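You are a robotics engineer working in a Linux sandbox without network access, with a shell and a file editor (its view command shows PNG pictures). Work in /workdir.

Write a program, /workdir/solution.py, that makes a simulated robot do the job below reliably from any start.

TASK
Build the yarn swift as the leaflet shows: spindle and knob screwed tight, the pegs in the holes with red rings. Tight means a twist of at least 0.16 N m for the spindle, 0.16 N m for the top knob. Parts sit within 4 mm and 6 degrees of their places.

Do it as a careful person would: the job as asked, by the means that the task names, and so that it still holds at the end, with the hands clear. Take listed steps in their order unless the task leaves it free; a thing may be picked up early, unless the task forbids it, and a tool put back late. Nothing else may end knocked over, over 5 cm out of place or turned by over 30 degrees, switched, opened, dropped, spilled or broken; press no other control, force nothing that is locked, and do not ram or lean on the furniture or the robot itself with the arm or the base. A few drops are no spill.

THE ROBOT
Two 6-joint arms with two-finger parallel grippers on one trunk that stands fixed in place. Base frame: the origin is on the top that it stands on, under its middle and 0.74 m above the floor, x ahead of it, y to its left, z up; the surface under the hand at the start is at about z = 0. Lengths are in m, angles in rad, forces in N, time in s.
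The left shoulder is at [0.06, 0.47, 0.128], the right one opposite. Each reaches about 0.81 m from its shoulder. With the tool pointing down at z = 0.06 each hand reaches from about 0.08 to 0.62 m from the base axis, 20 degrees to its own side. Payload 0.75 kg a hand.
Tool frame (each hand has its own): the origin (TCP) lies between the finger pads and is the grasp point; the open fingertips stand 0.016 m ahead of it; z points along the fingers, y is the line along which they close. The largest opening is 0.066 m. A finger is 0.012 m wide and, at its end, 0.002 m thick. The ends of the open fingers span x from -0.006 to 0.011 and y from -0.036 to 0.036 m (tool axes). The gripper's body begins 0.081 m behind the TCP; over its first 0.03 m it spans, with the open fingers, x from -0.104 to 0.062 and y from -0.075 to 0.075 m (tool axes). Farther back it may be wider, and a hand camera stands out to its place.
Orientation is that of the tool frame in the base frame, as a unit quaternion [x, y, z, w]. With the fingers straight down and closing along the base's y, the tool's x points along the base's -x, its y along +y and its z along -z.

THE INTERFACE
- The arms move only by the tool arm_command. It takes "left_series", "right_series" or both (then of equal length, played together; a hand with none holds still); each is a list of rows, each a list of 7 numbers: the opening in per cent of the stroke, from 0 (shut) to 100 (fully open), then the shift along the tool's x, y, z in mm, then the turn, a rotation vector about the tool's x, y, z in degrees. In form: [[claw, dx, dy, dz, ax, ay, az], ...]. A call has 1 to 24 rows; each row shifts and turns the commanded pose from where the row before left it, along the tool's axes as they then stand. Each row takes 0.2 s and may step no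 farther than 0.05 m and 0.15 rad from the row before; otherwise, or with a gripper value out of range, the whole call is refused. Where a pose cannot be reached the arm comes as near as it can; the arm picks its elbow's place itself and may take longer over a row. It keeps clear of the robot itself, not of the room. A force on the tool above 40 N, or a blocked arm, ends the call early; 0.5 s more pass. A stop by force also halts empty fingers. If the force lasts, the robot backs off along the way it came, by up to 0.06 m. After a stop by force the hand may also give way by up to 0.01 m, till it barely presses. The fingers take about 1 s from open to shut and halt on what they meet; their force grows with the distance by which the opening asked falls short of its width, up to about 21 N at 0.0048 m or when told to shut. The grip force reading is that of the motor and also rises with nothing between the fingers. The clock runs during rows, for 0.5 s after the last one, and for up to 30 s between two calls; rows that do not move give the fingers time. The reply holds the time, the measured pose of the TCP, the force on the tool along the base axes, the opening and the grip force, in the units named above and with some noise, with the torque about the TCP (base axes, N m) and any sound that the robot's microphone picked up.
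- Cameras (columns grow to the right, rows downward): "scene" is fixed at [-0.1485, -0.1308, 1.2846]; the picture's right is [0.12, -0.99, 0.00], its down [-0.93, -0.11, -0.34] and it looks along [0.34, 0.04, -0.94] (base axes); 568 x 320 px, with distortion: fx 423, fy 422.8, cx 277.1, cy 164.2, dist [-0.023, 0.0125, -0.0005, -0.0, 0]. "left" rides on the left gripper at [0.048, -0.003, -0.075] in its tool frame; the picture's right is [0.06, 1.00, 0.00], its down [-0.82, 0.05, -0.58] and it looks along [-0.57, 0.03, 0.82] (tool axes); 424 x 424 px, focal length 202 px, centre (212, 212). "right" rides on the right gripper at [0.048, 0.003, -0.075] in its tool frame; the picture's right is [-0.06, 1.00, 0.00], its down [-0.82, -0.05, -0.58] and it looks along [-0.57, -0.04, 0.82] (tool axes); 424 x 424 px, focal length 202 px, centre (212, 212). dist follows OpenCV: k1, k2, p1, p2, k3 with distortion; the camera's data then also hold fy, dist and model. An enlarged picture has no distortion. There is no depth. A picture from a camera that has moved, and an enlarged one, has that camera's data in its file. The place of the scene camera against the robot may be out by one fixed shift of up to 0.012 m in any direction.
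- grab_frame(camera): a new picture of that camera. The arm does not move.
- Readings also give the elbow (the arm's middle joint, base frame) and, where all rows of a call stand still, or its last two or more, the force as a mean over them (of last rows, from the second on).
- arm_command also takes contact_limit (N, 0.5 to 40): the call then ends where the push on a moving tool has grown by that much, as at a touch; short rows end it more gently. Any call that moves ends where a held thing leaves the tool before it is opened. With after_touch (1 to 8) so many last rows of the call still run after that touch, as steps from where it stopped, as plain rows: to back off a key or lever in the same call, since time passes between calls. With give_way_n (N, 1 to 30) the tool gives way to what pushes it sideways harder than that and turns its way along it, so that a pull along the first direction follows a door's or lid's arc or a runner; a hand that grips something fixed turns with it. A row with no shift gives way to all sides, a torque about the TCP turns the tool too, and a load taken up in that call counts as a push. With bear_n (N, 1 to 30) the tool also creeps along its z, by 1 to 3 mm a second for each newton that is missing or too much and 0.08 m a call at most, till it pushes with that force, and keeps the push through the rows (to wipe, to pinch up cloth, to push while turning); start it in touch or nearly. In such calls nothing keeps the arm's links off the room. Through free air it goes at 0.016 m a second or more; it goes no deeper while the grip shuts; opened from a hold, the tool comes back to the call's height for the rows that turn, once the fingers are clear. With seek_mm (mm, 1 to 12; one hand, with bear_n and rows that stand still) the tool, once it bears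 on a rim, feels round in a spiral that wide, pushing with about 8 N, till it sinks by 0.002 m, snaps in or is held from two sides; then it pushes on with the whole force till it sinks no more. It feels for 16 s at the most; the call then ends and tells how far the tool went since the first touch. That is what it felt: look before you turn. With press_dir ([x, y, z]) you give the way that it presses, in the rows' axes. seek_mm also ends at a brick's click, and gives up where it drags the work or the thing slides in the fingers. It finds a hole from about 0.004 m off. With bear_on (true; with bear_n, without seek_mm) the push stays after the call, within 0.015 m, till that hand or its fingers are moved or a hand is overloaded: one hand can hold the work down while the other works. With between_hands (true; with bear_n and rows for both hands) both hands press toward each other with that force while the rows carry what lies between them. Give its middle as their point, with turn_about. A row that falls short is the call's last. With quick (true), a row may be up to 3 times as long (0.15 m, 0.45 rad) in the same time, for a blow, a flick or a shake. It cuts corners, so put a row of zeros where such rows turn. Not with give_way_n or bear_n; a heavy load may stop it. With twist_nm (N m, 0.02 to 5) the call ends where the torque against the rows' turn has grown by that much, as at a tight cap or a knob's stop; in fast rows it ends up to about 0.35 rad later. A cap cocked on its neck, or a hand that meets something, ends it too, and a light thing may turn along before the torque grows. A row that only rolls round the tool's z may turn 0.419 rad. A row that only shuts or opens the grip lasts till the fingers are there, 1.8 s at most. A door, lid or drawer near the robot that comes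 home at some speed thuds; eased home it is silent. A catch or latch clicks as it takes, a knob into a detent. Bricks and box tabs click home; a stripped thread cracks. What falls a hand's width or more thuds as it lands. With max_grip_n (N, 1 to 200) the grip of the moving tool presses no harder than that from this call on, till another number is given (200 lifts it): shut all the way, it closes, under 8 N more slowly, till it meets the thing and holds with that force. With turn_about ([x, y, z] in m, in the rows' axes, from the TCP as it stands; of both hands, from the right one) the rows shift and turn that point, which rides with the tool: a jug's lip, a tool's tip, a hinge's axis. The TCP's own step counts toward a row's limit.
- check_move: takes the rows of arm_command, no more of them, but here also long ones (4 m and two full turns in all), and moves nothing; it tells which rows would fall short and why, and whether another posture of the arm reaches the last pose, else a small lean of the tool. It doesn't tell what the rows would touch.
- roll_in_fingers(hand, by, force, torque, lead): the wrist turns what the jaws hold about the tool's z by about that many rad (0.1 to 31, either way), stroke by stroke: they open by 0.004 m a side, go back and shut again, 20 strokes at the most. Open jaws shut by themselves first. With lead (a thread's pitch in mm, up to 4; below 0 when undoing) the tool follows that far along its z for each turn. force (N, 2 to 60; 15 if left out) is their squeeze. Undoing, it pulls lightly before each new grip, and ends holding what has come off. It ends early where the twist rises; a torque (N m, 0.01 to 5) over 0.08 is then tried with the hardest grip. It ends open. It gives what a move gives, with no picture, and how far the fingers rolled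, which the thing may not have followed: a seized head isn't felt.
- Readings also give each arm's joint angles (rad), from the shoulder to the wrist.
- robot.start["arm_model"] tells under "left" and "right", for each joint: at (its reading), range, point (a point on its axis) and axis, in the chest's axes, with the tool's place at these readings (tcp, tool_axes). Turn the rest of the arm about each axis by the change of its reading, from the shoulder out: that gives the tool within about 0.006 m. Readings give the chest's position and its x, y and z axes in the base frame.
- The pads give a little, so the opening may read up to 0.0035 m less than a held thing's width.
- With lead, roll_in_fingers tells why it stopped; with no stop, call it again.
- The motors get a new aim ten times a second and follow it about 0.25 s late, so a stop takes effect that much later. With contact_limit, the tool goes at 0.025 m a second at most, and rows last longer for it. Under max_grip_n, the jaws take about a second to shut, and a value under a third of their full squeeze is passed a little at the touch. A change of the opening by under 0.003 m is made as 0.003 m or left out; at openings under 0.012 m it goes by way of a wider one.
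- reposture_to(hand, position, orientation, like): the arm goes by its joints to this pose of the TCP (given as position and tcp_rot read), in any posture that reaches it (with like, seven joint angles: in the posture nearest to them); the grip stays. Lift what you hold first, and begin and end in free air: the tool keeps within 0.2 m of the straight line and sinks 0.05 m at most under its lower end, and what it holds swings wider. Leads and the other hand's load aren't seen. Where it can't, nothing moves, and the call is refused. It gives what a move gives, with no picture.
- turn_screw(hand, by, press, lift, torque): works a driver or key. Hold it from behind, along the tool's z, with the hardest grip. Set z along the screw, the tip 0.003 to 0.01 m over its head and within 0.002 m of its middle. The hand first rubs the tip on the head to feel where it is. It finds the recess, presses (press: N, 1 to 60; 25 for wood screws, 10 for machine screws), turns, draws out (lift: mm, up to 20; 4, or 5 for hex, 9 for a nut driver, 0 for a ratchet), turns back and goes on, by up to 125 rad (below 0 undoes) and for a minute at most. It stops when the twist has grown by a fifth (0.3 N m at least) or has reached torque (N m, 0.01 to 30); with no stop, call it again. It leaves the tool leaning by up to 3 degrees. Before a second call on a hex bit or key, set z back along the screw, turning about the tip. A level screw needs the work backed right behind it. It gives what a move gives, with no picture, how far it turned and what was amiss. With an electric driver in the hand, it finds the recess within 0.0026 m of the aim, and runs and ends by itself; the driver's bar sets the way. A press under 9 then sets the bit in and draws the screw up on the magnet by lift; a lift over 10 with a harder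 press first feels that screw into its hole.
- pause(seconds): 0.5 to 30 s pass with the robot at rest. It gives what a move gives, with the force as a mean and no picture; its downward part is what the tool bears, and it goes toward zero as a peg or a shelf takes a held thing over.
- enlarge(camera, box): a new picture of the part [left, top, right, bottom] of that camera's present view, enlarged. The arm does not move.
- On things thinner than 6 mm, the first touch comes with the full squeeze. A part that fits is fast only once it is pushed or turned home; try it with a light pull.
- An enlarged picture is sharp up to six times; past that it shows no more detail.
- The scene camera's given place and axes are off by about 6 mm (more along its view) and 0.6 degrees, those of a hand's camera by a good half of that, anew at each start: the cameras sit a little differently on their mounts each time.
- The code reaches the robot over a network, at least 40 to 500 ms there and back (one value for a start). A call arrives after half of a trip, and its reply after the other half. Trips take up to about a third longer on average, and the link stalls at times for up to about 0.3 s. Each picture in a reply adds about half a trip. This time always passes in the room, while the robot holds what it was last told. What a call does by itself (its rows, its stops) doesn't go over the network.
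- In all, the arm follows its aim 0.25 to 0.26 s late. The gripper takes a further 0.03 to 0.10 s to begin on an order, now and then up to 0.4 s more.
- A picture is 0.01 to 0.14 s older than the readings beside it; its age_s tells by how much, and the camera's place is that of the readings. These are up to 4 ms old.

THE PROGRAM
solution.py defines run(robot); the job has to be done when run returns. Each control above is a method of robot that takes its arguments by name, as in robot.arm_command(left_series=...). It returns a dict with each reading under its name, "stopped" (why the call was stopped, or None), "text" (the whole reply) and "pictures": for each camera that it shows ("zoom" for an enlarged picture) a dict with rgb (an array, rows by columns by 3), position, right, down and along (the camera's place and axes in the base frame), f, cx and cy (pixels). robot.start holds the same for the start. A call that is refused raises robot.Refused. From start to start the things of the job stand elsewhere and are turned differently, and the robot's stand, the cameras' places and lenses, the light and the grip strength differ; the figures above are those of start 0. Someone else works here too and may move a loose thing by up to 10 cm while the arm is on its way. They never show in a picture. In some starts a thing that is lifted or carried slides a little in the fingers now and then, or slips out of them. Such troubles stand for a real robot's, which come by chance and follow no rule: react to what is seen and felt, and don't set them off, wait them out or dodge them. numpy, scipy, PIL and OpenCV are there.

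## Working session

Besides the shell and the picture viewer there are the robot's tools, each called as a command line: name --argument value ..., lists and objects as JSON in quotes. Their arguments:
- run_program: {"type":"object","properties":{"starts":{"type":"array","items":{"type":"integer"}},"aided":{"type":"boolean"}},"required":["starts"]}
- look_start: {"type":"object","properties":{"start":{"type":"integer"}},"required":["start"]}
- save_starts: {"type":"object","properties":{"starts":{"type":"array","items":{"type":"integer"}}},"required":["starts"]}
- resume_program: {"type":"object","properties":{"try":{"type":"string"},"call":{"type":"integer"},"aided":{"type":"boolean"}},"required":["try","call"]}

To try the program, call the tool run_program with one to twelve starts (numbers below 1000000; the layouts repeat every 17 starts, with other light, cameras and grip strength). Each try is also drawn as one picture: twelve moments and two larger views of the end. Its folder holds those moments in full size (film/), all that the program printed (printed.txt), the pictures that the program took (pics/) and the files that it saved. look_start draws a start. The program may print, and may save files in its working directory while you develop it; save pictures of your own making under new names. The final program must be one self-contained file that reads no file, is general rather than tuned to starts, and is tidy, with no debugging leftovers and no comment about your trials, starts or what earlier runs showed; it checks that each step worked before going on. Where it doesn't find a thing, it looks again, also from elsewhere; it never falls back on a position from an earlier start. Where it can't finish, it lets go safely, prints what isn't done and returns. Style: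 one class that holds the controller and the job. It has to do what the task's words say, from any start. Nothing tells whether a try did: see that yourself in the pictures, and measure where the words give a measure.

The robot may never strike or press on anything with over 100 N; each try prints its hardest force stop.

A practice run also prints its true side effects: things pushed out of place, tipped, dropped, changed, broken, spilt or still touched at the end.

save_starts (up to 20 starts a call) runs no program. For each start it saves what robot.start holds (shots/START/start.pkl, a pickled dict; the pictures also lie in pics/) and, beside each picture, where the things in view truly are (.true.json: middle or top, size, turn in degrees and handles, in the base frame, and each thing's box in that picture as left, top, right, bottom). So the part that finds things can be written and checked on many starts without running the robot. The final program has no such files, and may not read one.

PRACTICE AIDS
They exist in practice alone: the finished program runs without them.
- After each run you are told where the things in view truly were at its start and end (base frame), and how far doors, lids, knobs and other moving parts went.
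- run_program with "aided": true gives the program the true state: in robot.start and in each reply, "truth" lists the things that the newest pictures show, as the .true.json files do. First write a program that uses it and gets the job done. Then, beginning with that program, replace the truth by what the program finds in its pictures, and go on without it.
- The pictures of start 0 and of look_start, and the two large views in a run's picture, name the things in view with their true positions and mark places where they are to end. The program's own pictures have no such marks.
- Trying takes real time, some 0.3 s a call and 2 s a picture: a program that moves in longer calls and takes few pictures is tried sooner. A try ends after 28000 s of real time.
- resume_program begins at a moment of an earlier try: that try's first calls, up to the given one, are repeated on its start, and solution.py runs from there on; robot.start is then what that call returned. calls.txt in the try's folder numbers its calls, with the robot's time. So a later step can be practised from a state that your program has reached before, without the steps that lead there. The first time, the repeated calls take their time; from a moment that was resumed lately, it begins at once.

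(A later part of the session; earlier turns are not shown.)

View /workdir/runs/047_start195/film.png

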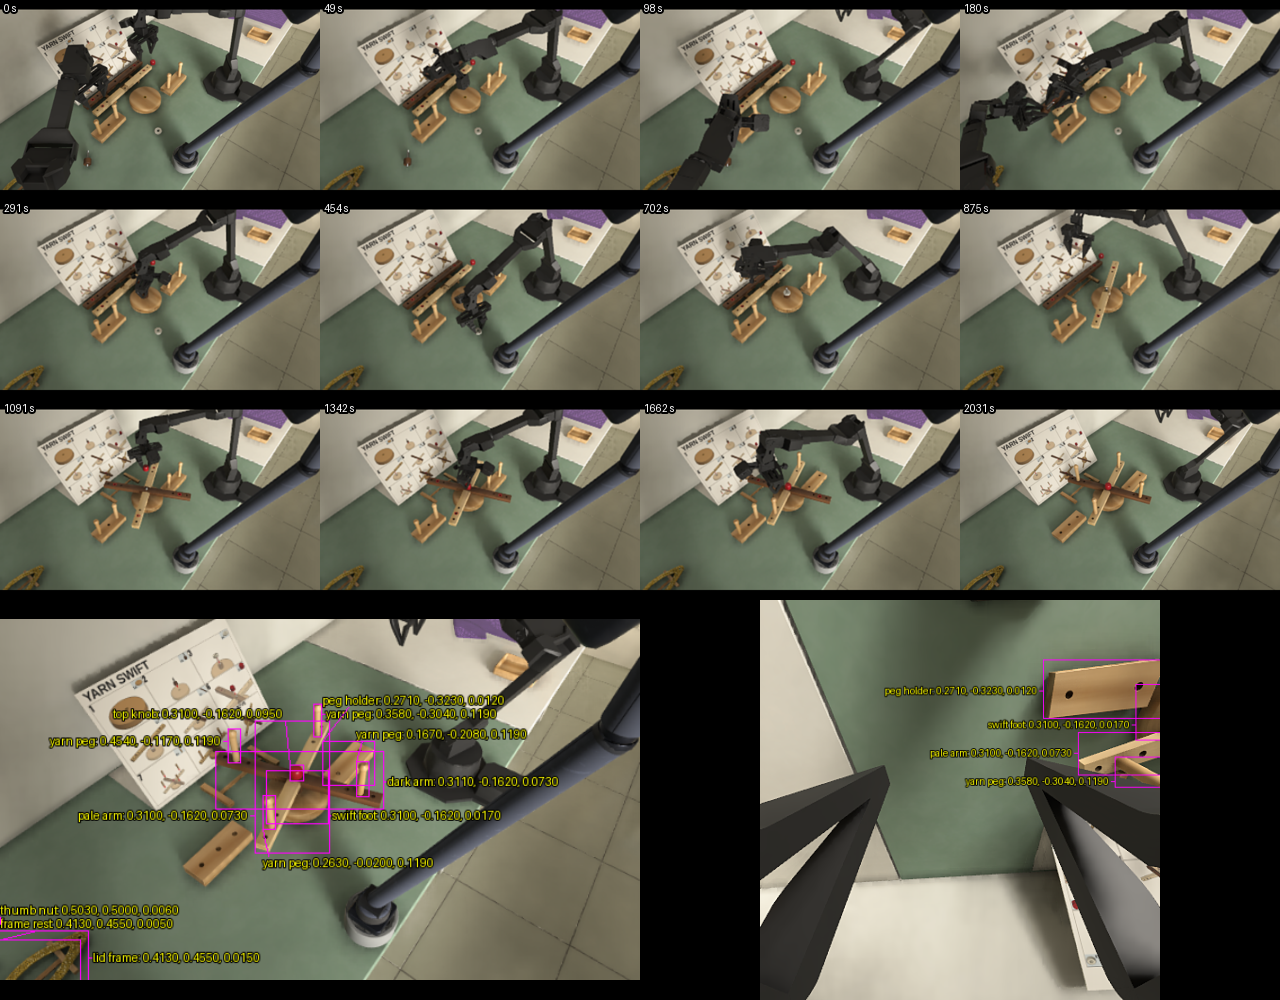

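```bash
cat > /tmp/m.py <<'EOF'
import numpy as np
D={187:((.24,-.168),-147,-58,[(.16,-.04),(.32,-.295),(.366,-.087),(.114,-.249)]),
188:((.274,-.158),-59,30,[(.144,-.234),(.403,-.082),(.351,-.287),(.197,-.029)]),
189:((.225,-.198),70,-20,[(.084,-.147),(.366,-.248),(.276,-.057),(.174,-.339)]),
190:((.199,-.103),-53,-143,[(.109,.017),(.078,-.193),(.319,-.014),(.289,-.223)]),
191:((.2,-.156),134,-137,[(.091,-.259),(.309,-.054),(.304,-.264),(.096,-.049)]),
192:((.265,-.166),-141,-51,[(.171,-.049),(.358,-.283),(.149,-.261),(.381,-.072)]),
193:((.246,-.108),-169,101,[(.217,.039),(.275,-.255),(.1,-.137),(.393,-.079)]),
194:((.189,-.143),-91,-1,[(.192,.007),(.039,-.14),(.186,-.293),(.339,-.147)]),
195:((.31,-.162),-71,18,[(.167,-.208),(.454,-.117),(.263,-.02),(.358,-.304)]),
196:((.174,-.141),92,-178,[(.167,.009),(.024,-.146),(.323,-.136),(.18,-.291)]),
197:((.188,-.076),121,31,[(.111,.052),(.317,.001),(.06,-.153),(.266,-.204)]),
198:((.228,-.104),-77,13,[(.195,.042),(.082,-.138),(.261,-.25),(.374,-.07)])}
for k,(f,a,b,P) in D.items():
    H=np.array([np.array(f)+s*.15*np.array([np.cos(np.radians(t)),np.sin(np.radians(t))]) for t in (a,b) for s in(-1,1)])
    d=np.linalg.norm(H[:,None]-np.array(P),axis=2).min(1)
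    print(k,'cross',(a-b)%180,'peg misses mm',(d*1e3).round(1))
EOF
python3 /tmp/m.py
```

```text
187 cross 91 peg misses mm [0.7 0.7 0.9 0.6]
188 cross 91 peg misses mm [0.5 0.5 1.  1.3]
189 cross 90 peg misses mm [0.3 0.3 0.3 1.3]
190 cross 90 peg misses mm [0.3 0.3 1.3 1.2]
191 cross 91 peg misses mm [0.2 0.9 0.8 1. ]
192 cross 90 peg misses mm [0.7 0.8 0.6 1.5]
193 cross 90 peg misses mm [0.5 1.3 0.5 0.5]
194 cross 90 peg misses mm [0.4 0.4 0.4 1.4]
195 cross 91 peg misses mm [1.8 0.9 0.5 1.9]
196 cross 90 peg misses mm [0.8 1.8 0.9 0.3]
197 cross 90 peg misses mm [0.9 0.6 0.6 0.5]
198 cross 90 peg misses mm [0.8 0.8 0.3 0.3]
```

run_program --starts '[199,200,201,202,203,204,205,206,207,208,209,210]' --aided false

```text
start 199: the program ran to its end; ended at 1871 s after 861 calls; force stops 0; side effects: none; picture: runs/048_start199/film.png
truly, at the start (base frame, m): swift foot middle [0.178, -0.056, 0.017], turned 94.0 degrees; thick washer middle [0.38, 0.304, 0.004], turned 21.0 degrees; pale arm middle [0.329, -0.011, 0.021], turned -92.0 degrees; dark arm middle [0.393, -0.013, 0.021], turned -92.0 degrees; yarn peg middle [0.205, 0.253, 0.061], turned 91.0 degrees; yarn peg middle [0.206, 0.153, 0.061], turned 91.0 degrees; yarn peg middle [0.163, -0.241, 0.061], turned 106.0 degrees; yarn peg middle [0.19, -0.337, 0.061], turned 106.0 degrees; spindle middle [0.112, 0.155, 0.015], turned 155.0 degrees; top knob middle [0.263, -0.274, 0.012], turned 36.0 degrees; arm rest middle [0.361, -0.012, 0.006], turned -92.0 degrees; spindle rack middle [0.205, 0.203, 0.012], turned -89.0 degrees; leaflet middle [0.549, -0.051, 0.133], turned -90.0 degrees; peg holder middle [0.176, -0.289, 0.012], turned -74.0 degrees; lid frame middle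 [0.313, 0.555, 0.015], turned -90.0 degrees; frame rest middle [0.313, 0.555, 0.005], turned -90.0 degrees
truly, at the end (base frame, m): swift foot middle [0.199, 0.043, 0.017], turned 89.0 degrees; thick washer middle [0.199, 0.042, 0.06], turned -30.0 degrees; pale arm middle [0.199, 0.043, 0.073], turned 127.0 degrees; dark arm middle [0.199, 0.042, 0.073], turned -142.0 degrees; yarn peg middle [0.108, 0.162, 0.119], turned -28.0 degrees; yarn peg middle [0.318, 0.134, 0.119], turned 87.0 degrees; yarn peg middle [0.08, -0.049, 0.119], turned 95.0 degrees; yarn peg middle [0.29, -0.077, 0.119], turned 110.0 degrees; spindle middle [0.199, 0.043, 0.059], turned -43.0 degrees; top knob middle [0.199, 0.043, 0.095], turned -138.0 degrees; lid frame middle [0.313, 0.555, 0.015], turned -90.0 degrees; frame rest middle [0.313, 0.555, 0.005], turned -90.0 degrees; eye white middle [0.198, 0.529, 0.006], turned -90.0 degrees; iris middle [0.198, 0.63, 0.006], turned 90.0 degrees; thumb nut middle [0.403, 0.6, 0.006], turned 90.0 degrees; peg holder middle [0.175, -0.293, 0.012], turned -74.0 degrees
While putting on the spindle: the right fingers missed the foot
The swift is built.

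start 200: the program ran to its end; ended at 1788 s after 824 calls; force stops 0; side effects: none; picture: runs/048_start200/film.png
truly, at the start (base frame, m): swift foot middle [0.292, -0.251, 0.017], turned -69.0 degrees; thick washer middle [0.182, 0.088, 0.004], turned 117.0 degrees; pale arm middle [0.431, -0.257, 0.021], turned -93.0 degrees; dark arm middle [0.495, -0.26, 0.021], turned -93.0 degrees; yarn peg middle [0.311, 0.041, 0.061], turned 77.0 degrees; yarn peg middle [0.289, -0.056, 0.061], turned 77.0 degrees; yarn peg middle [0.296, -0.415, 0.061], turned 77.0 degrees; yarn peg middle [0.274, -0.513, 0.061], turned 77.0 degrees; spindle middle [0.241, -0.052, 0.02], turned 177.0 degrees; top knob middle [0.189, -0.568, 0.012], turned -117.0 degrees; lid frame middle [0.413, 0.355, 0.015], turned -90.0 degrees; iris middle [0.298, 0.43, 0.006], turned 90.0 degrees; thumb nut middle [0.503, 0.46, 0.006], turned 90.0 degrees; frame rest middle [0.413, 0.355, 0.005], turned -90.0 degrees; thumb nut middle [0.503, 0.4, 0.006], turned 90.0 degrees; oval plate middle [0.346, 0.63, 0.026], turned -90.0 degrees
truly, at the end (base frame, m): swift foot middle [0.282, -0.272, 0.017], turned -70.0 degrees; thick washer middle [0.282, -0.272, 0.06], turned -157.0 degrees; pale arm middle [0.282, -0.271, 0.073], turned -109.0 degrees; dark arm middle [0.282, -0.271, 0.073], turned 162.0 degrees; yarn peg middle [0.139, -0.226, 0.119], turned 131.0 degrees; yarn peg middle [0.33, -0.129, 0.119], turned 158.0 degrees; yarn peg middle [0.425, -0.318, 0.119], turned 141.0 degrees; yarn peg middle [0.235, -0.414, 0.119], turned 121.0 degrees; spindle middle [0.282, -0.272, 0.059], turned -58.0 degrees; top knob middle [0.282, -0.272, 0.095], turned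 148.0 degrees; peg holder middle [0.283, -0.465, 0.012], turned -103.0 degrees; oval plate middle [0.346, 0.63, 0.026], turned -90.0 degrees; iris middle [0.298, 0.43, 0.006], turned 90.0 degrees; eye white middle [0.298, 0.329, 0.006], turned -90.0 degrees; lid frame middle [0.413, 0.355, 0.015], turned -90.0 degrees; frame rest middle [0.413, 0.355, 0.005], turned -90.0 degrees
While putting on the knob: the right fingers met something
While setting a peg in the dark arm: the right fingers missed the peg
The swift is built.

start 201: the program ran to its end; ended at 2272 s after 960 calls; force stops 0; side effects: none; picture: runs/048_start201/film.png
truly, at the start (base frame, m): swift foot middle [0.196, -0.1, 0.017], turned -76.0 degrees; thick washer middle [0.474, 0.216, 0.004], turned 180.0 degrees; pale arm middle [0.369, -0.12, 0.021], turned -87.0 degrees; dark arm middle [0.47, -0.046, 0.015], turned -87.0 degrees; yarn peg middle [0.288, 0.16, 0.061], turned 90.0 degrees; yarn peg middle [0.288, 0.06, 0.061], turned 90.0 degrees; yarn peg middle [0.293, -0.276, 0.061], turned 90.0 degrees; yarn peg middle [0.292, -0.376, 0.061], turned 90.0 degrees; spindle middle [0.214, 0.082, 0.015], turned -153.0 degrees; top knob middle [0.082, -0.237, 0.012], turned -12.0 degrees; spindle rack middle [0.288, 0.11, 0.012], turned -90.0 degrees; peg holder middle [0.293, -0.326, 0.012], turned -90.0 degrees; arm rest middle [0.401, -0.118, 0.006], turned -87.0 degrees; leaflet middle [0.596, -0.104, 0.133], turned -89.0 degrees
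truly, at the end (base frame, m): swift foot middle [0.203, -0.117, 0.017], turned -137.0 degrees; thick washer middle [0.203, -0.116, 0.06], turned 154.0 degrees; pale arm middle [0.203, -0.116, 0.073], turned 103.0 degrees; dark arm middle [0.203, -0.117, 0.073], turned 14.0 degrees; yarn peg middle [0.168, 0.029, 0.119], turned 70.0 degrees; yarn peg middle [0.057, -0.152, 0.119], turned 137.0 degrees; yarn peg middle [0.349, -0.081, 0.119], turned 141.0 degrees; yarn peg middle [0.237, -0.262, 0.119], turned 122.0 degrees; top knob middle [0.203, -0.117, 0.095], turned 79.0 degrees; peg holder middle [0.291, -0.328, 0.012], turned -90.0 degrees; leaflet middle [0.595, 0.78, 0.133], turned -90.0 degrees
While putting on the washer: the washer is no longer where it was
While setting a peg in the dark arm: the right fingers missed the peg
The swift is built.

start 202: the program ran to its end; ended at 1628 s after 802 calls; force stops 0; side effects: none; picture: runs/048_start202/film.png
truly, at the start (base frame, m): swift foot middle [0.243, -0.271, 0.017], turned -157.0 degrees; thick washer middle [0.304, 0.178, 0.004], turned 71.0 degrees; pale arm middle [0.428, -0.31, 0.021], turned -98.0 degrees; dark arm middle [0.492, -0.318, 0.021], turned -98.0 degrees; yarn peg middle [0.237, 0.017, 0.061], turned 112.0 degrees; yarn peg middle [0.274, -0.076, 0.061], turned 112.0 degrees; yarn peg middle [0.316, -0.429, 0.061], turned 86.0 degrees; yarn peg middle [0.309, -0.528, 0.061], turned 86.0 degrees; spindle middle [0.415, 0.131, 0.015], turned 2.0 degrees; top knob middle [0.19, -0.589, 0.012], turned -79.0 degrees; lid frame middle [0.413, 0.355, 0.015], turned -90.0 degrees; iris middle [0.298, 0.43, 0.006], turned 90.0 degrees; thumb nut middle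 [0.503, 0.46, 0.006], turned 90.0 degrees; peg holder middle [0.313, -0.478, 0.012], turned -94.0 degrees; frame rest middle [0.413, 0.355, 0.005], turned -90.0 degrees; thumb nut middle [0.503, 0.4, 0.006], turned 90.0 degrees
truly, at the end (base frame, m): swift foot middle [0.227, -0.303, 0.017], turned -13.0 degrees; thick washer middle [0.227, -0.303, 0.06], turned 150.0 degrees; pale arm middle [0.227, -0.304, 0.073], turned 96.0 degrees; dark arm middle [0.227, -0.303, 0.073], turned -174.0 degrees; yarn peg middle [0.078, -0.32, 0.119], turned 137.0 degrees; yarn peg middle [0.376, -0.287, 0.119], turned 130.0 degrees; yarn peg middle [0.243, -0.453, 0.119], turned 63.0 degrees; yarn peg middle [0.212, -0.155, 0.119], turned 168.0 degrees; spindle middle [0.227, -0.303, 0.059], turned 71.0 degrees; top knob middle [0.227, -0.303, 0.095], turned -152.0 degrees; peg holder middle [0.311, -0.479, 0.012], turned -94.0 degrees; oval plate middle [0.346, 0.63, 0.026], turned -90.0 degrees; iris middle [0.298, 0.43, 0.006], turned 90.0 degrees; eye white middle [0.298, 0.329, 0.006], turned -90.0 degrees; lid frame middle [0.413, 0.355, 0.015], turned -90.0 degrees; frame rest middle [0.413, 0.355, 0.005], turned -90.0 degrees
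While putting on the pale arm: the pale arm does not go into its place
The swift is built.

start 203: the program ran to its end; ended at 2570 s after 1004 calls; force stops 0; side effects: none; picture: runs/048_start203/film.png
truly, at the start (base frame, m): swift foot middle [0.23, -0.111, 0.017], turned -1.0 degrees; thick washer middle [0.378, 0.288, 0.004], turned 28.0 degrees; pale arm middle [0.375, -0.098, 0.021], turned -94.0 degrees; dark arm middle [0.429, -0.048, 0.021], turned -95.0 degrees; yarn peg middle [0.289, 0.116, 0.061], turned 83.0 degrees; yarn peg middle [0.276, 0.017, 0.061], turned 83.0 degrees; yarn peg middle [0.235, -0.251, 0.061], turned 101.0 degrees; yarn peg middle [0.254, -0.349, 0.061], turned 101.0 degrees; spindle middle [0.181, 0.137, 0.015], turned 11.0 degrees; top knob middle [0.258, -0.431, 0.012], turned 75.0 degrees; spindle rack middle [0.283, 0.067, 0.012], turned -97.0 degrees; arm rest middle [0.407, -0.1, 0.006], turned -94.0 degrees; peg holder middle [0.244, -0.3, 0.012], turned -79.0 degrees; leaflet middle [0.589, -0.107, 0.133], turned -92.0 degrees
truly, at the end (base frame, m): swift foot middle [0.228, -0.131, 0.017], turned -1.0 degrees; thick washer middle [0.228, -0.131, 0.06], turned -17.0 degrees; pale arm middle [0.228, -0.132, 0.073], turned 130.0 degrees; dark arm middle [0.228, -0.131, 0.073], turned 40.0 degrees; yarn peg middle [0.131, -0.017, 0.119], turned 7.0 degrees; yarn peg middle [0.113, -0.228, 0.119], turned 125.0 degrees; yarn peg middle [0.342, -0.035, 0.119], turned 103.0 degrees; yarn peg middle [0.324, -0.246, 0.119], turned 118.0 degrees; spindle middle [0.228, -0.131, 0.059], turned 125.0 degrees; top knob middle [0.228, -0.131, 0.095], turned 21.0 degrees; iris middle [0.248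, 0.58, 0.006], turned 90.0 degrees; eye white middle [0.248, 0.479, 0.006], turned -90.0 degrees; lid frame middle [0.363, 0.505, 0.015], turned -90.0 degrees; frame rest middle [0.363, 0.505, 0.005], turned -90.0 degrees; thumb nut middle [0.453, 0.55, 0.006], turned 90.0 degrees; thumb nut middle [0.453, 0.61, 0.006], turned 90.0 degrees
While putting on the spindle: the spindle does not find its thread
While putting on the pale arm: the pale arm slipped out of the right hand
While putting on the knob: the knob is no longer where it was
While putting on the knob: the right fingers met something
While putting on the knob: the right fingers met something
While putting on the knob: the right fingers met something
While putting on the knob: the right fingers met something
The swift is built.

start 204: the program ran to its end; ended at 1524 s after 752 calls; force stops 0; side effects: none; picture: runs/048_start204/film.png
truly, at the start (base frame, m): swift foot middle [0.237, -0.147, 0.017], turned 88.0 degrees; thick washer middle [0.53, 0.14, 0.004], turned -84.0 degrees; pale arm middle [0.417, -0.111, 0.021], turned -86.0 degrees; dark arm middle [0.481, -0.106, 0.021], turned -86.0 degrees; yarn peg middle [0.304, 0.094, 0.061], turned 70.0 degrees; yarn peg middle [0.27, 0.0, 0.061], turned 70.0 degrees; yarn peg middle [0.244, -0.303, 0.061], turned 115.0 degrees; yarn peg middle [0.287, -0.394, 0.061], turned 115.0 degrees; spindle middle [0.253, 0.215, 0.015], turned -112.0 degrees; top knob middle [0.389, -0.392, 0.012], turned -99.0 degrees; spindle rack middle [0.287, 0.047, 0.012], turned -110.0 degrees; peg holder middle [0.266, -0.348, 0.012], turned -65.0 degrees; arm rest middle [0.449, -0.108, 0.006], turned -86.0 degrees; leaflet middle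 [0.638, -0.135, 0.133], turned -87.0 degrees; eye white middle [0.298, 0.429, 0.006], turned -90.0 degrees
truly, at the end (base frame, m): swift foot middle [0.241, -0.166, 0.017], turned 58.0 degrees; thick washer middle [0.241, -0.166, 0.06], turned -164.0 degrees; pale arm middle [0.241, -0.166, 0.073], turned 115.0 degrees; dark arm middle [0.241, -0.166, 0.073], turned 25.0 degrees; yarn peg middle [0.105, -0.23, 0.119], turned 134.0 degrees; yarn peg middle [0.377, -0.103, 0.119], turned 57.0 degrees; yarn peg middle [0.303, -0.303, 0.119], turned 127.0 degrees; yarn peg middle [0.179, -0.03, 0.119], turned -143.0 degrees; spindle middle [0.241, -0.166, 0.059], turned -91.0 degrees; top knob middle [0.241, -0.166, 0.095], turned 104.0 degrees; iris middle [0.298, 0.53, 0.006], turned 90.0 degrees; eye white middle [0.298, 0.429, 0.006], turned -90.0 degrees; peg holder middle [0.265, -0.351, 0.012], turned -65.0 degrees; lid frame middle [0.413, 0.455, 0.015], turned -90.0 degrees; frame rest middle [0.413, 0.455, 0.005], turned -90.0 degrees; thumb nut middle [0.503, 0.56, 0.006], turned 90.0 degrees
The swift is built.

start 205: the program ran to its end; ended at 1671 s after 760 calls; force stops 0; side effects: none; picture: runs/048_start205/film.png
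truly, at the start (base frame, m): swift foot middle [0.269, -0.144, 0.017], turned -108.0 degrees; thick washer middle [0.099, -0.085, 0.004], turned 175.0 degrees; pale arm middle [0.426, -0.11, 0.021], turned -93.0 degrees; dark arm middle [0.487, -0.342, 0.016], turned 91.0 degrees; yarn peg middle [0.297, 0.117, 0.061], turned 99.0 degrees; yarn peg middle [0.313, 0.018, 0.061], turned 99.0 degrees; yarn peg middle [0.258, -0.303, 0.061], turned 114.0 degrees; yarn peg middle [0.298, -0.395, 0.061], turned 114.0 degrees; spindle middle [0.406, 0.176, 0.015], turned 12.0 degrees; top knob middle [0.369, -0.433, 0.012], turned 13.0 degrees; spindle rack middle [0.305, 0.067, 0.012], turned -81.0 degrees; arm rest middle [0.457, -0.111, 0.006], turned -93.0 degrees; peg holder middle [0.278, -0.349, 0.012], turned -66.0 degrees; leaflet middle [0.632, -0.158, 0.133], turned -92.0 degrees
truly, at the end (base frame, m): swift foot middle [0.271, -0.161, 0.017], turned -147.0 degrees; pale arm middle [0.271, -0.161, 0.073], turned 122.0 degrees; dark arm middle [0.271, -0.161, 0.073], turned 31.0 degrees; yarn peg middle [0.143, -0.239, 0.119], turned 105.0 degrees; yarn peg middle [0.399, -0.083, 0.119], turned 89.0 degrees; yarn peg middle [0.193, -0.034, 0.119], turned 153.0 degrees; yarn peg middle [0.349, -0.289, 0.119], turned 127.0 degrees; spindle middle [0.271, -0.161, 0.059], turned -149.0 degrees; top knob middle [0.271, -0.161, 0.095], turned -143.0 degrees; iris middle [0.298, 0.53, 0.006], turned 90.0 degrees; eye white middle [0.298, 0.429, 0.006], turned -90.0 degrees; lid frame middle [0.413, 0.455, 0.015], turned -90.0 degrees; frame rest middle [0.413, 0.455, 0.005], turned -90.0 degrees; peg holder middle [0.276, -0.35, 0.012], turned -66.0 degrees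; oval plate middle [0.346, 0.73, 0.026], turned -90.0 degrees; thumb nut middle [0.503, 0.56, 0.006], turned 90.0 degrees
While putting on the spindle: the spindle is no longer where it was
The swift is built.

start 206: the program ran to its end; ended at 1898 s after 831 calls; force stops 0; side effects: none; picture: runs/048_start206/film.png
truly, at the start (base frame, m): swift foot middle [0.221, -0.179, 0.017], turned -176.0 degrees; thick washer middle [0.439, 0.036, 0.004], turned -97.0 degrees; pale arm middle [0.412, -0.023, 0.015], turned 85.0 degrees; dark arm middle [0.503, -0.112, 0.021], turned -93.0 degrees; yarn peg middle [0.288, 0.047, 0.061], turned 107.0 degrees; yarn peg middle [0.317, -0.049, 0.061], turned 107.0 degrees; yarn peg middle [0.34, -0.317, 0.061], turned 74.0 degrees; yarn peg middle [0.313, -0.413, 0.061], turned 74.0 degrees; spindle middle [0.308, 0.179, 0.015], turned -179.0 degrees; top knob middle [0.414, -0.49, 0.012], turned 30.0 degrees; peg holder middle [0.327, -0.365, 0.012], turned -106.0 degrees; spindle rack middle [0.303, -0.001, 0.012], turned -73.0 degrees; arm rest middle [0.471, -0.111, 0.006], turned -93.0 degrees; leaflet middle [0.649, -0.146, 0.133], turned -91.0 degrees
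truly, at the end (base frame, m): swift foot middle [0.226, -0.203, 0.017], turned 162.0 degrees; pale arm middle [0.226, -0.204, 0.073], turned 123.0 degrees; dark arm middle [0.226, -0.203, 0.073], turned 34.0 degrees; yarn peg middle [0.35, -0.12, 0.119], turned 158.0 degrees; yarn peg middle [0.101, -0.287, 0.119], turned 151.0 degrees; yarn peg middle [0.143, -0.078, 0.119], turned 70.0 degrees; yarn peg middle [0.308, -0.329, 0.119], turned 179.0 degrees; spindle middle [0.226, -0.203, 0.059], turned -74.0 degrees; top knob middle [0.226, -0.203, 0.095], turned -132.0 degrees; iris middle [0.298, 0.53, 0.006], turned 90.0 degrees; eye white middle [0.298, 0.429, 0.006], turned -90.0 degrees; peg holder middle [0.324, -0.367, 0.012], turned -105.0 degrees; lid frame middle [0.413, 0.455, 0.015], turned -90.0 degrees; frame rest middle [0.413, 0.455, 0.005], turned -90.0 degrees; oval plate middle [0.346, 0.73, 0.026], turned -90.0 degrees; thumb nut middle [0.503, 0.56, 0.006], turned 90.0 degrees
While putting on the pale arm: the pale arm does not go into its place
While setting a peg in the dark arm: the swift is no longer where it was
The swift is built.

start 207: the program ran to its end; ended at 1896 s after 801 calls; force stops 0; side effects: none; picture: runs/048_start207/film.png
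truly, at the start (base frame, m): swift foot middle [0.199, -0.082, 0.017], turned -98.0 degrees; thick washer middle [0.413, 0.193, 0.004], turned 162.0 degrees; pale arm middle [0.322, -0.142, 0.021], turned -92.0 degrees; dark arm middle [0.386, -0.145, 0.021], turned -92.0 degrees; yarn peg middle [0.121, 0.148, 0.061], turned 111.0 degrees; yarn peg middle [0.157, 0.055, 0.061], turned 111.0 degrees; yarn peg middle [0.228, -0.22, 0.061], turned 93.0 degrees; yarn peg middle [0.232, -0.32, 0.061], turned 93.0 degrees; spindle middle [0.136, 0.278, 0.015], turned 35.0 degrees; top knob middle [0.141, -0.213, 0.012], turned -96.0 degrees; arm rest middle [0.354, -0.144, 0.006], turned -92.0 degrees; leaflet middle [0.546, -0.073, 0.133], turned -92.0 degrees; peg holder middle [0.23, -0.27, 0.012], turned -87.0 degrees; spindle rack middle [0.139, 0.101, 0.012], turned -69.0 degrees
truly, at the end (base frame, m): swift foot middle [0.204, -0.105, 0.017], turned -95.0 degrees; thick washer middle [0.205, -0.105, 0.06], turned 93.0 degrees; pale arm middle [0.204, -0.105, 0.073], turned 132.0 degrees; dark arm middle [0.204, -0.105, 0.073], turned -137.0 degrees; yarn peg middle [0.094, -0.207, 0.119], turned 132.0 degrees; yarn peg middle [0.315, -0.004, 0.119], turned -171.0 degrees; yarn peg middle [0.104, 0.007, 0.119], turned -174.0 degrees; yarn peg middle [0.305, -0.216, 0.119], turned 76.0 degrees; spindle middle [0.204, -0.105, 0.059], turned 1.0 degrees; top knob middle [0.204, -0.105, 0.095], turned -5.0 degrees; lid frame middle [0.313, 0.555, 0.015], turned -90.0 degrees; frame rest middle [0.313, 0.555, 0.005], turned -90.0 degrees; eye white middle [0.198, 0.529, 0.006], turned -90.0 degrees; iris middle [0.198, 0.63, 0.006], turned 90.0 degrees; thumb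 nut middle [0.403, 0.6, 0.006], turned 90.0 degrees; thumb nut middle [0.403, 0.66, 0.006], turned 90.0 degrees
The swift is built.

start 208: the program ran to its end; ended at 2475 s after 1024 calls; force stops 0; side effects: none; picture: runs/048_start208/film.png
truly, at the start (base frame, m): swift foot middle [0.196, -0.141, 0.017], turned 34.0 degrees; thick washer middle [0.399, 0.0, 0.004], turned -165.0 degrees; pale arm middle [0.335, -0.15, 0.021], turned -90.0 degrees; dark arm middle [0.399, -0.15, 0.021], turned -90.0 degrees; yarn peg middle [0.141, 0.115, 0.061], turned 95.0 degrees; yarn peg middle [0.15, 0.016, 0.061], turned 95.0 degrees; yarn peg middle [0.243, -0.313, 0.061], turned 100.0 degrees; yarn peg middle [0.261, -0.411, 0.061], turned 100.0 degrees; spindle middle [0.317, 0.138, 0.015], turned -80.0 degrees; top knob middle [0.144, -0.305, 0.012], turned -96.0 degrees; peg holder middle [0.252, -0.362, 0.012], turned -80.0 degrees; arm rest middle [0.367, -0.15, 0.006], turned -90.0 degrees; leaflet middle [0.536, -0.162, 0.133], turned -92.0 degrees; spindle rack middle [0.146, 0.066, 0.012], turned -85.0 degrees
truly, at the end (base frame, m): swift foot middle [0.2, -0.166, 0.017], turned 25.0 degrees; pale arm middle [0.2, -0.166, 0.073], turned 162.0 degrees; dark arm middle [0.2, -0.166, 0.073], turned -109.0 degrees; yarn peg middle [0.249, -0.024, 0.119], turned -137.0 degrees; yarn peg middle [0.152, -0.307, 0.119], turned 83.0 degrees; yarn peg middle [0.058, -0.118, 0.119], turned 84.0 degrees; yarn peg middle [0.343, -0.213, 0.119], turned -162.0 degrees; spindle middle [0.2, -0.166, 0.059], turned -55.0 degrees; top knob middle [0.2, -0.166, 0.095], turned -72.0 degrees; lid frame middle [0.313, 0.455, 0.015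], turned -90.0 degrees; iris middle [0.198, 0.53, 0.006], turned 90.0 degrees; frame rest middle [0.313, 0.455, 0.005], turned -90.0 degrees; eye white middle [0.198, 0.429, 0.006], turned -90.0 degrees; thumb nut middle [0.403, 0.56, 0.006], turned 90.0 degrees; peg holder middle [0.252, -0.365, 0.012], turned -79.0 degrees; thumb nut middle [0.403, 0.5, 0.006], turned 90.0 degrees
While setting a peg in the dark arm: the swift is no longer where it was
The swift is built.

start 209: the program ran to its end; ended at 1901 s after 836 calls; force stops 0; side effects: none; picture: runs/048_start209/film.png
truly, at the start (base frame, m): swift foot middle [0.27, -0.147, 0.017], turned -121.0 degrees; thick washer middle [0.247, 0.202, 0.004], turned -102.0 degrees; pale arm middle [0.449, -0.144, 0.021], turned -91.0 degrees; dark arm middle [0.513, -0.145, 0.021], turned -91.0 degrees; yarn peg middle [0.318, 0.115, 0.061], turned 104.0 degrees; yarn peg middle [0.342, 0.018, 0.061], turned 104.0 degrees; yarn peg middle [0.302, -0.34, 0.061], turned 80.0 degrees; yarn peg middle [0.285, -0.438, 0.061], turned 80.0 degrees; spindle middle [0.443, 0.182, 0.015], turned -88.0 degrees; top knob middle [0.18, -0.526, 0.012], turned 132.0 degrees; spindle rack middle [0.33, 0.066, 0.012], turned -76.0 degrees; peg holder middle [0.294, -0.389, 0.012], turned -100.0 degrees; arm rest middle [0.481, -0.144, 0.006], turned -91.0 degrees; leaflet middle [0.645, -0.15, 0.133], turned -90.0 degrees
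truly, at the end (base frame, m): swift foot middle [0.259, -0.172, 0.017], turned -136.0 degrees; thick washer middle [0.259, -0.172, 0.06], turned -24.0 degrees; pale arm middle [0.259, -0.173, 0.073], turned 130.0 degrees; dark arm middle [0.259, -0.172, 0.073], turned 40.0 degrees; yarn peg middle [0.144, -0.268, 0.119], turned -166.0 degrees; yarn peg middle [0.374, -0.077, 0.119], turned 59.0 degrees; yarn peg middle [0.356, -0.287, 0.119], turned 66.0 degrees; yarn peg middle [0.163, -0.058, 0.119], turned 54.0 degrees; spindle middle [0.259, -0.172, 0.059], turned 96.0 degrees; top knob middle [0.259, -0.172, 0.095], turned 8.0 degrees; iris middle [0.298, 0.53, 0.006], turned 90.0 degrees; eye white middle [0.298, 0.429, 0.006], turned -90.0 degrees; peg holder middle [0.292, -0.39, 0.012], turned -100.0 degrees; lid frame middle [0.413, 0.455, 0.015], turned -90.0 degrees; frame rest middle [0.413, 0.455, 0.005], turned -90.0 degrees; oval plate middle [0.346, 0.73, 0.026], turned -90.0 degrees
While putting on the spindle: the spindle swung round in the fingers
While putting on the spindle: the spindle swung round in the fingers
While setting a peg in the dark arm: the swift is no longer where it was
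The swift is built.

start 210: the program ran to its end; ended at 1743 s after 772 calls; force stops 0; side effects: none; picture: runs/048_start210/film.png
truly, at the start (base frame, m): swift foot middle [0.234, -0.088, 0.017], turned -93.0 degrees; thick washer middle [0.535, 0.091, 0.004], turned 118.0 degrees; pale arm middle [0.358, -0.064, 0.021], turned -92.0 degrees; dark arm middle [0.422, -0.066, 0.021], turned -92.0 degrees; yarn peg middle [0.187, 0.191, 0.061], turned 101.0 degrees; yarn peg middle [0.206, 0.093, 0.061], turned 101.0 degrees; yarn peg middle [0.21, -0.269, 0.061], turned 113.0 degrees; yarn peg middle [0.248, -0.361, 0.061], turned 113.0 degrees; spindle middle [0.361, 0.175, 0.015], turned -104.0 degrees; top knob middle [0.368, -0.418, 0.012], turned -24.0 degrees; spindle rack middle [0.197, 0.142, 0.012], turned -79.0 degrees; leaflet middle [0.586, -0.223, 0.133], turned -92.0 degrees; arm rest middle [0.39, -0.065, 0.006], turned -92.0 degrees; peg holder middle [0.229, -0.315, 0.012], turned -67.0 degrees; lid frame middle [0.363, 0.505, 0.015], turned -90.0 degrees; frame rest middle [0.363, 0.505, 0.005], turned -90.0 degrees
truly, at the end (base frame, m): swift foot middle [0.232, -0.108, 0.017], turned -89.0 degrees; pale arm middle [0.232, -0.108, 0.073], turned 132.0 degrees; dark arm middle [0.232, -0.108, 0.073], turned 43.0 degrees; yarn peg middle [0.341, -0.005, 0.119], turned 112.0 degrees; yarn peg middle [0.123, -0.211, 0.119], turned 141.0 degrees; yarn peg middle [0.131, 0.003, 0.119], turned -149.0 degrees; yarn peg middle [0.333, -0.219, 0.119], turned 129.0 degrees; spindle middle [0.232, -0.108, 0.059], turned -49.0 degrees; top knob middle [0.232, -0.108, 0.095], turned -161.0 degrees; iris middle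 [0.248, 0.58, 0.006], turned 90.0 degrees; eye white middle [0.248, 0.479, 0.006], turned -90.0 degrees; lid frame middle [0.363, 0.505, 0.015], turned -90.0 degrees; frame rest middle [0.363, 0.505, 0.005], turned -90.0 degrees; thumb nut middle [0.453, 0.55, 0.006], turned 90.0 degrees; thumb nut middle [0.453, 0.61, 0.006], turned 90.0 degrees; peg holder middle [0.228, -0.316, 0.012], turned -67.0 degrees
The swift is built.
```

```bash
cd /workdir; python3 - <<'EOF'
import numpy as np
D={199:((.199,.043),127,-142,[(.108,.162),(.318,.134),(.08,-.049),(.29,-.077)]),
200:((.282,-.272),-109,162,[(.139,-.226),(.33,-.129),(.425,-.318),(.235,-.414)]),
201:((.203,-.117),103,14,[(.168,.029),(.057,-.152),(.349,-.081),(.237,-.262)]),
202:((.227,-.303),96,-174,[(.078,-.32),(.376,-.287),(.243,-.453),(.212,-.155)]),
203:((.228,-.131),130,40,[(.131,-.017),(.113,-.228),(.342,-.035),(.324,-.246)]),
204:((.241,-.166),115,25,[(.105,-.23),(.377,-.103),(.303,-.303),(.179,-.03)]),
205:((.271,-.161),122,31,[(.143,-.239),(.399,-.083),(.193,-.034),(.349,-.289)]),
206:((.226,-.203),123,34,[(.35,-.12),(.101,-.287),(.143,-.078),(.308,-.329)]),
207:((.204,-.105),132,-137,[(.094,-.207),(.315,-.004),(.104,.007),(.305,-.216)]),
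208:((.2,-.166),162,-109,[(.249,-.024),(.152,-.307),(.058,-.118),(.343,-.213)]),
209:((.259,-.172),130,40,[(.144,-.268),(.374,-.077),(.356,-.287),(.163,-.058)]),
210:((.232,-.108),132,43,[(.341,-.005),(.123,-.211),(.131,.003),(.333,-.219)])}
for k,(f,a,b,P) in D.items():
    H=np.array([np.array(f)+s*.15*np.array([np.cos(np.radians(t)),np.sin(np.radians(t))]) for t in (a,b) for s in(-1,1)])
    print(k,'cross',(a-b)%180,'peg misses mm',(np.linalg.norm(H[:,None]-np.array(P),axis=2).min(1)*1e3).round(1))
EOF
cmp solution.py runs/048_start210/solution.py && echo same; grep -n "open(\|pickle\|note(\|truth\|import " solution.py
grep -l While runs/04[78]_start*/printed.txt | wc -l; cat runs/04[78]_start*/printed.txt | sed 's/^While [^:]*: //' | sort | uniq -c | sort -rn
```

```text
199 cross 89 peg misses mm [0.8 1.1 1.6 0.9]
200 cross 89 peg misses mm [1.4 1.8 0.5 0.5]
201 cross 89 peg misses mm [1.2 1.3 1.4 0.5]
202 cross 90 peg misses mm [0.9 1.4 0.4 1.3]
203 cross 90 peg misses mm [0.4 1.1 0.6 1. ]
204 cross 90 peg misses mm [1.7 1.4 0.6 0.4]
205 cross 91 peg misses mm [1.7 1.5 0.9 0.9]
206 cross 89 peg misses mm [0.4 1.5 0.7 0.9]
207 cross 89 peg misses mm [0.8 0.6 1.8 0.4]
208 cross 91 peg misses mm [0.7 1.8 0.2 1.2]
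209 cross 90 peg misses mm [0.6 1.  0.4 1.4]
210 cross 89 peg misses mm [0.8 0.8 1.  1. ]
same
8:import contextlib
9:import itertools
10:import re
11:from types import SimpleNamespace as Record
13:import cv2
14:import numpy as np
15:from scipy.spatial.transform import Rotation
1858:        def in_the_open():
15
     24 The swift is built.
      5 the right fingers met something
      4 the pale arm does not go into its place
      3 the swift is no longer where it was
      3 the spindle swung round in the fingers
      3 the spindle does not find its thread
      2 the washer is no longer where it was
      2 the spindle is no longer where it was
      2 the right fingers missed the peg
      1 the washer slipped out of the right hand
      1 the washer slipped out of the left hand
      1 the right fingers missed the foot
      1 the pale arm swung round in the fingers
      1 the pale arm slipped out of the right hand
      1 the knob is no longer where it was
      1 a peg is not where it was in its rack
```

View /workdir/runs/048_start203/film.png

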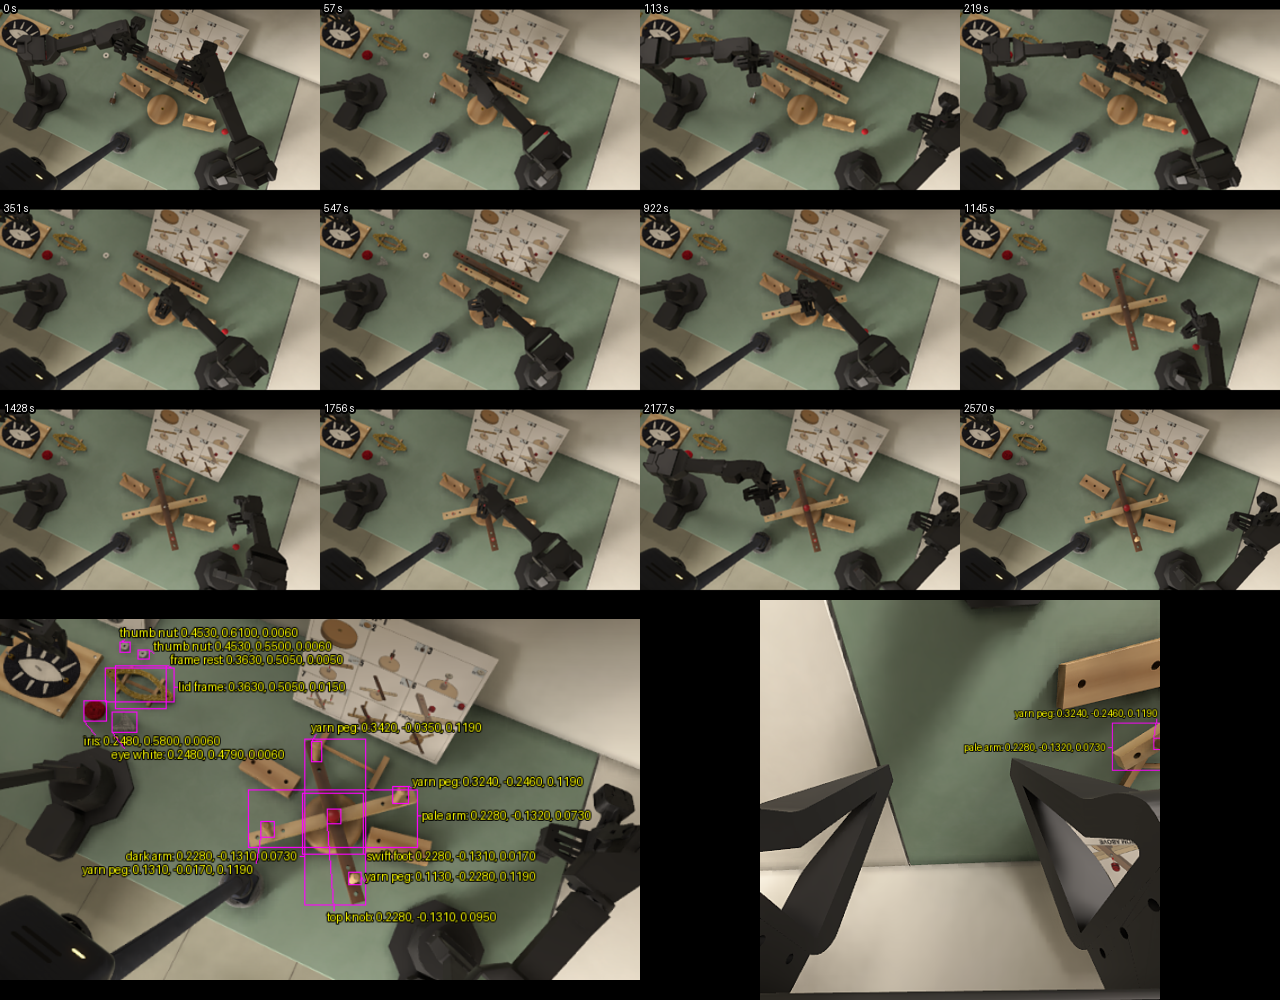

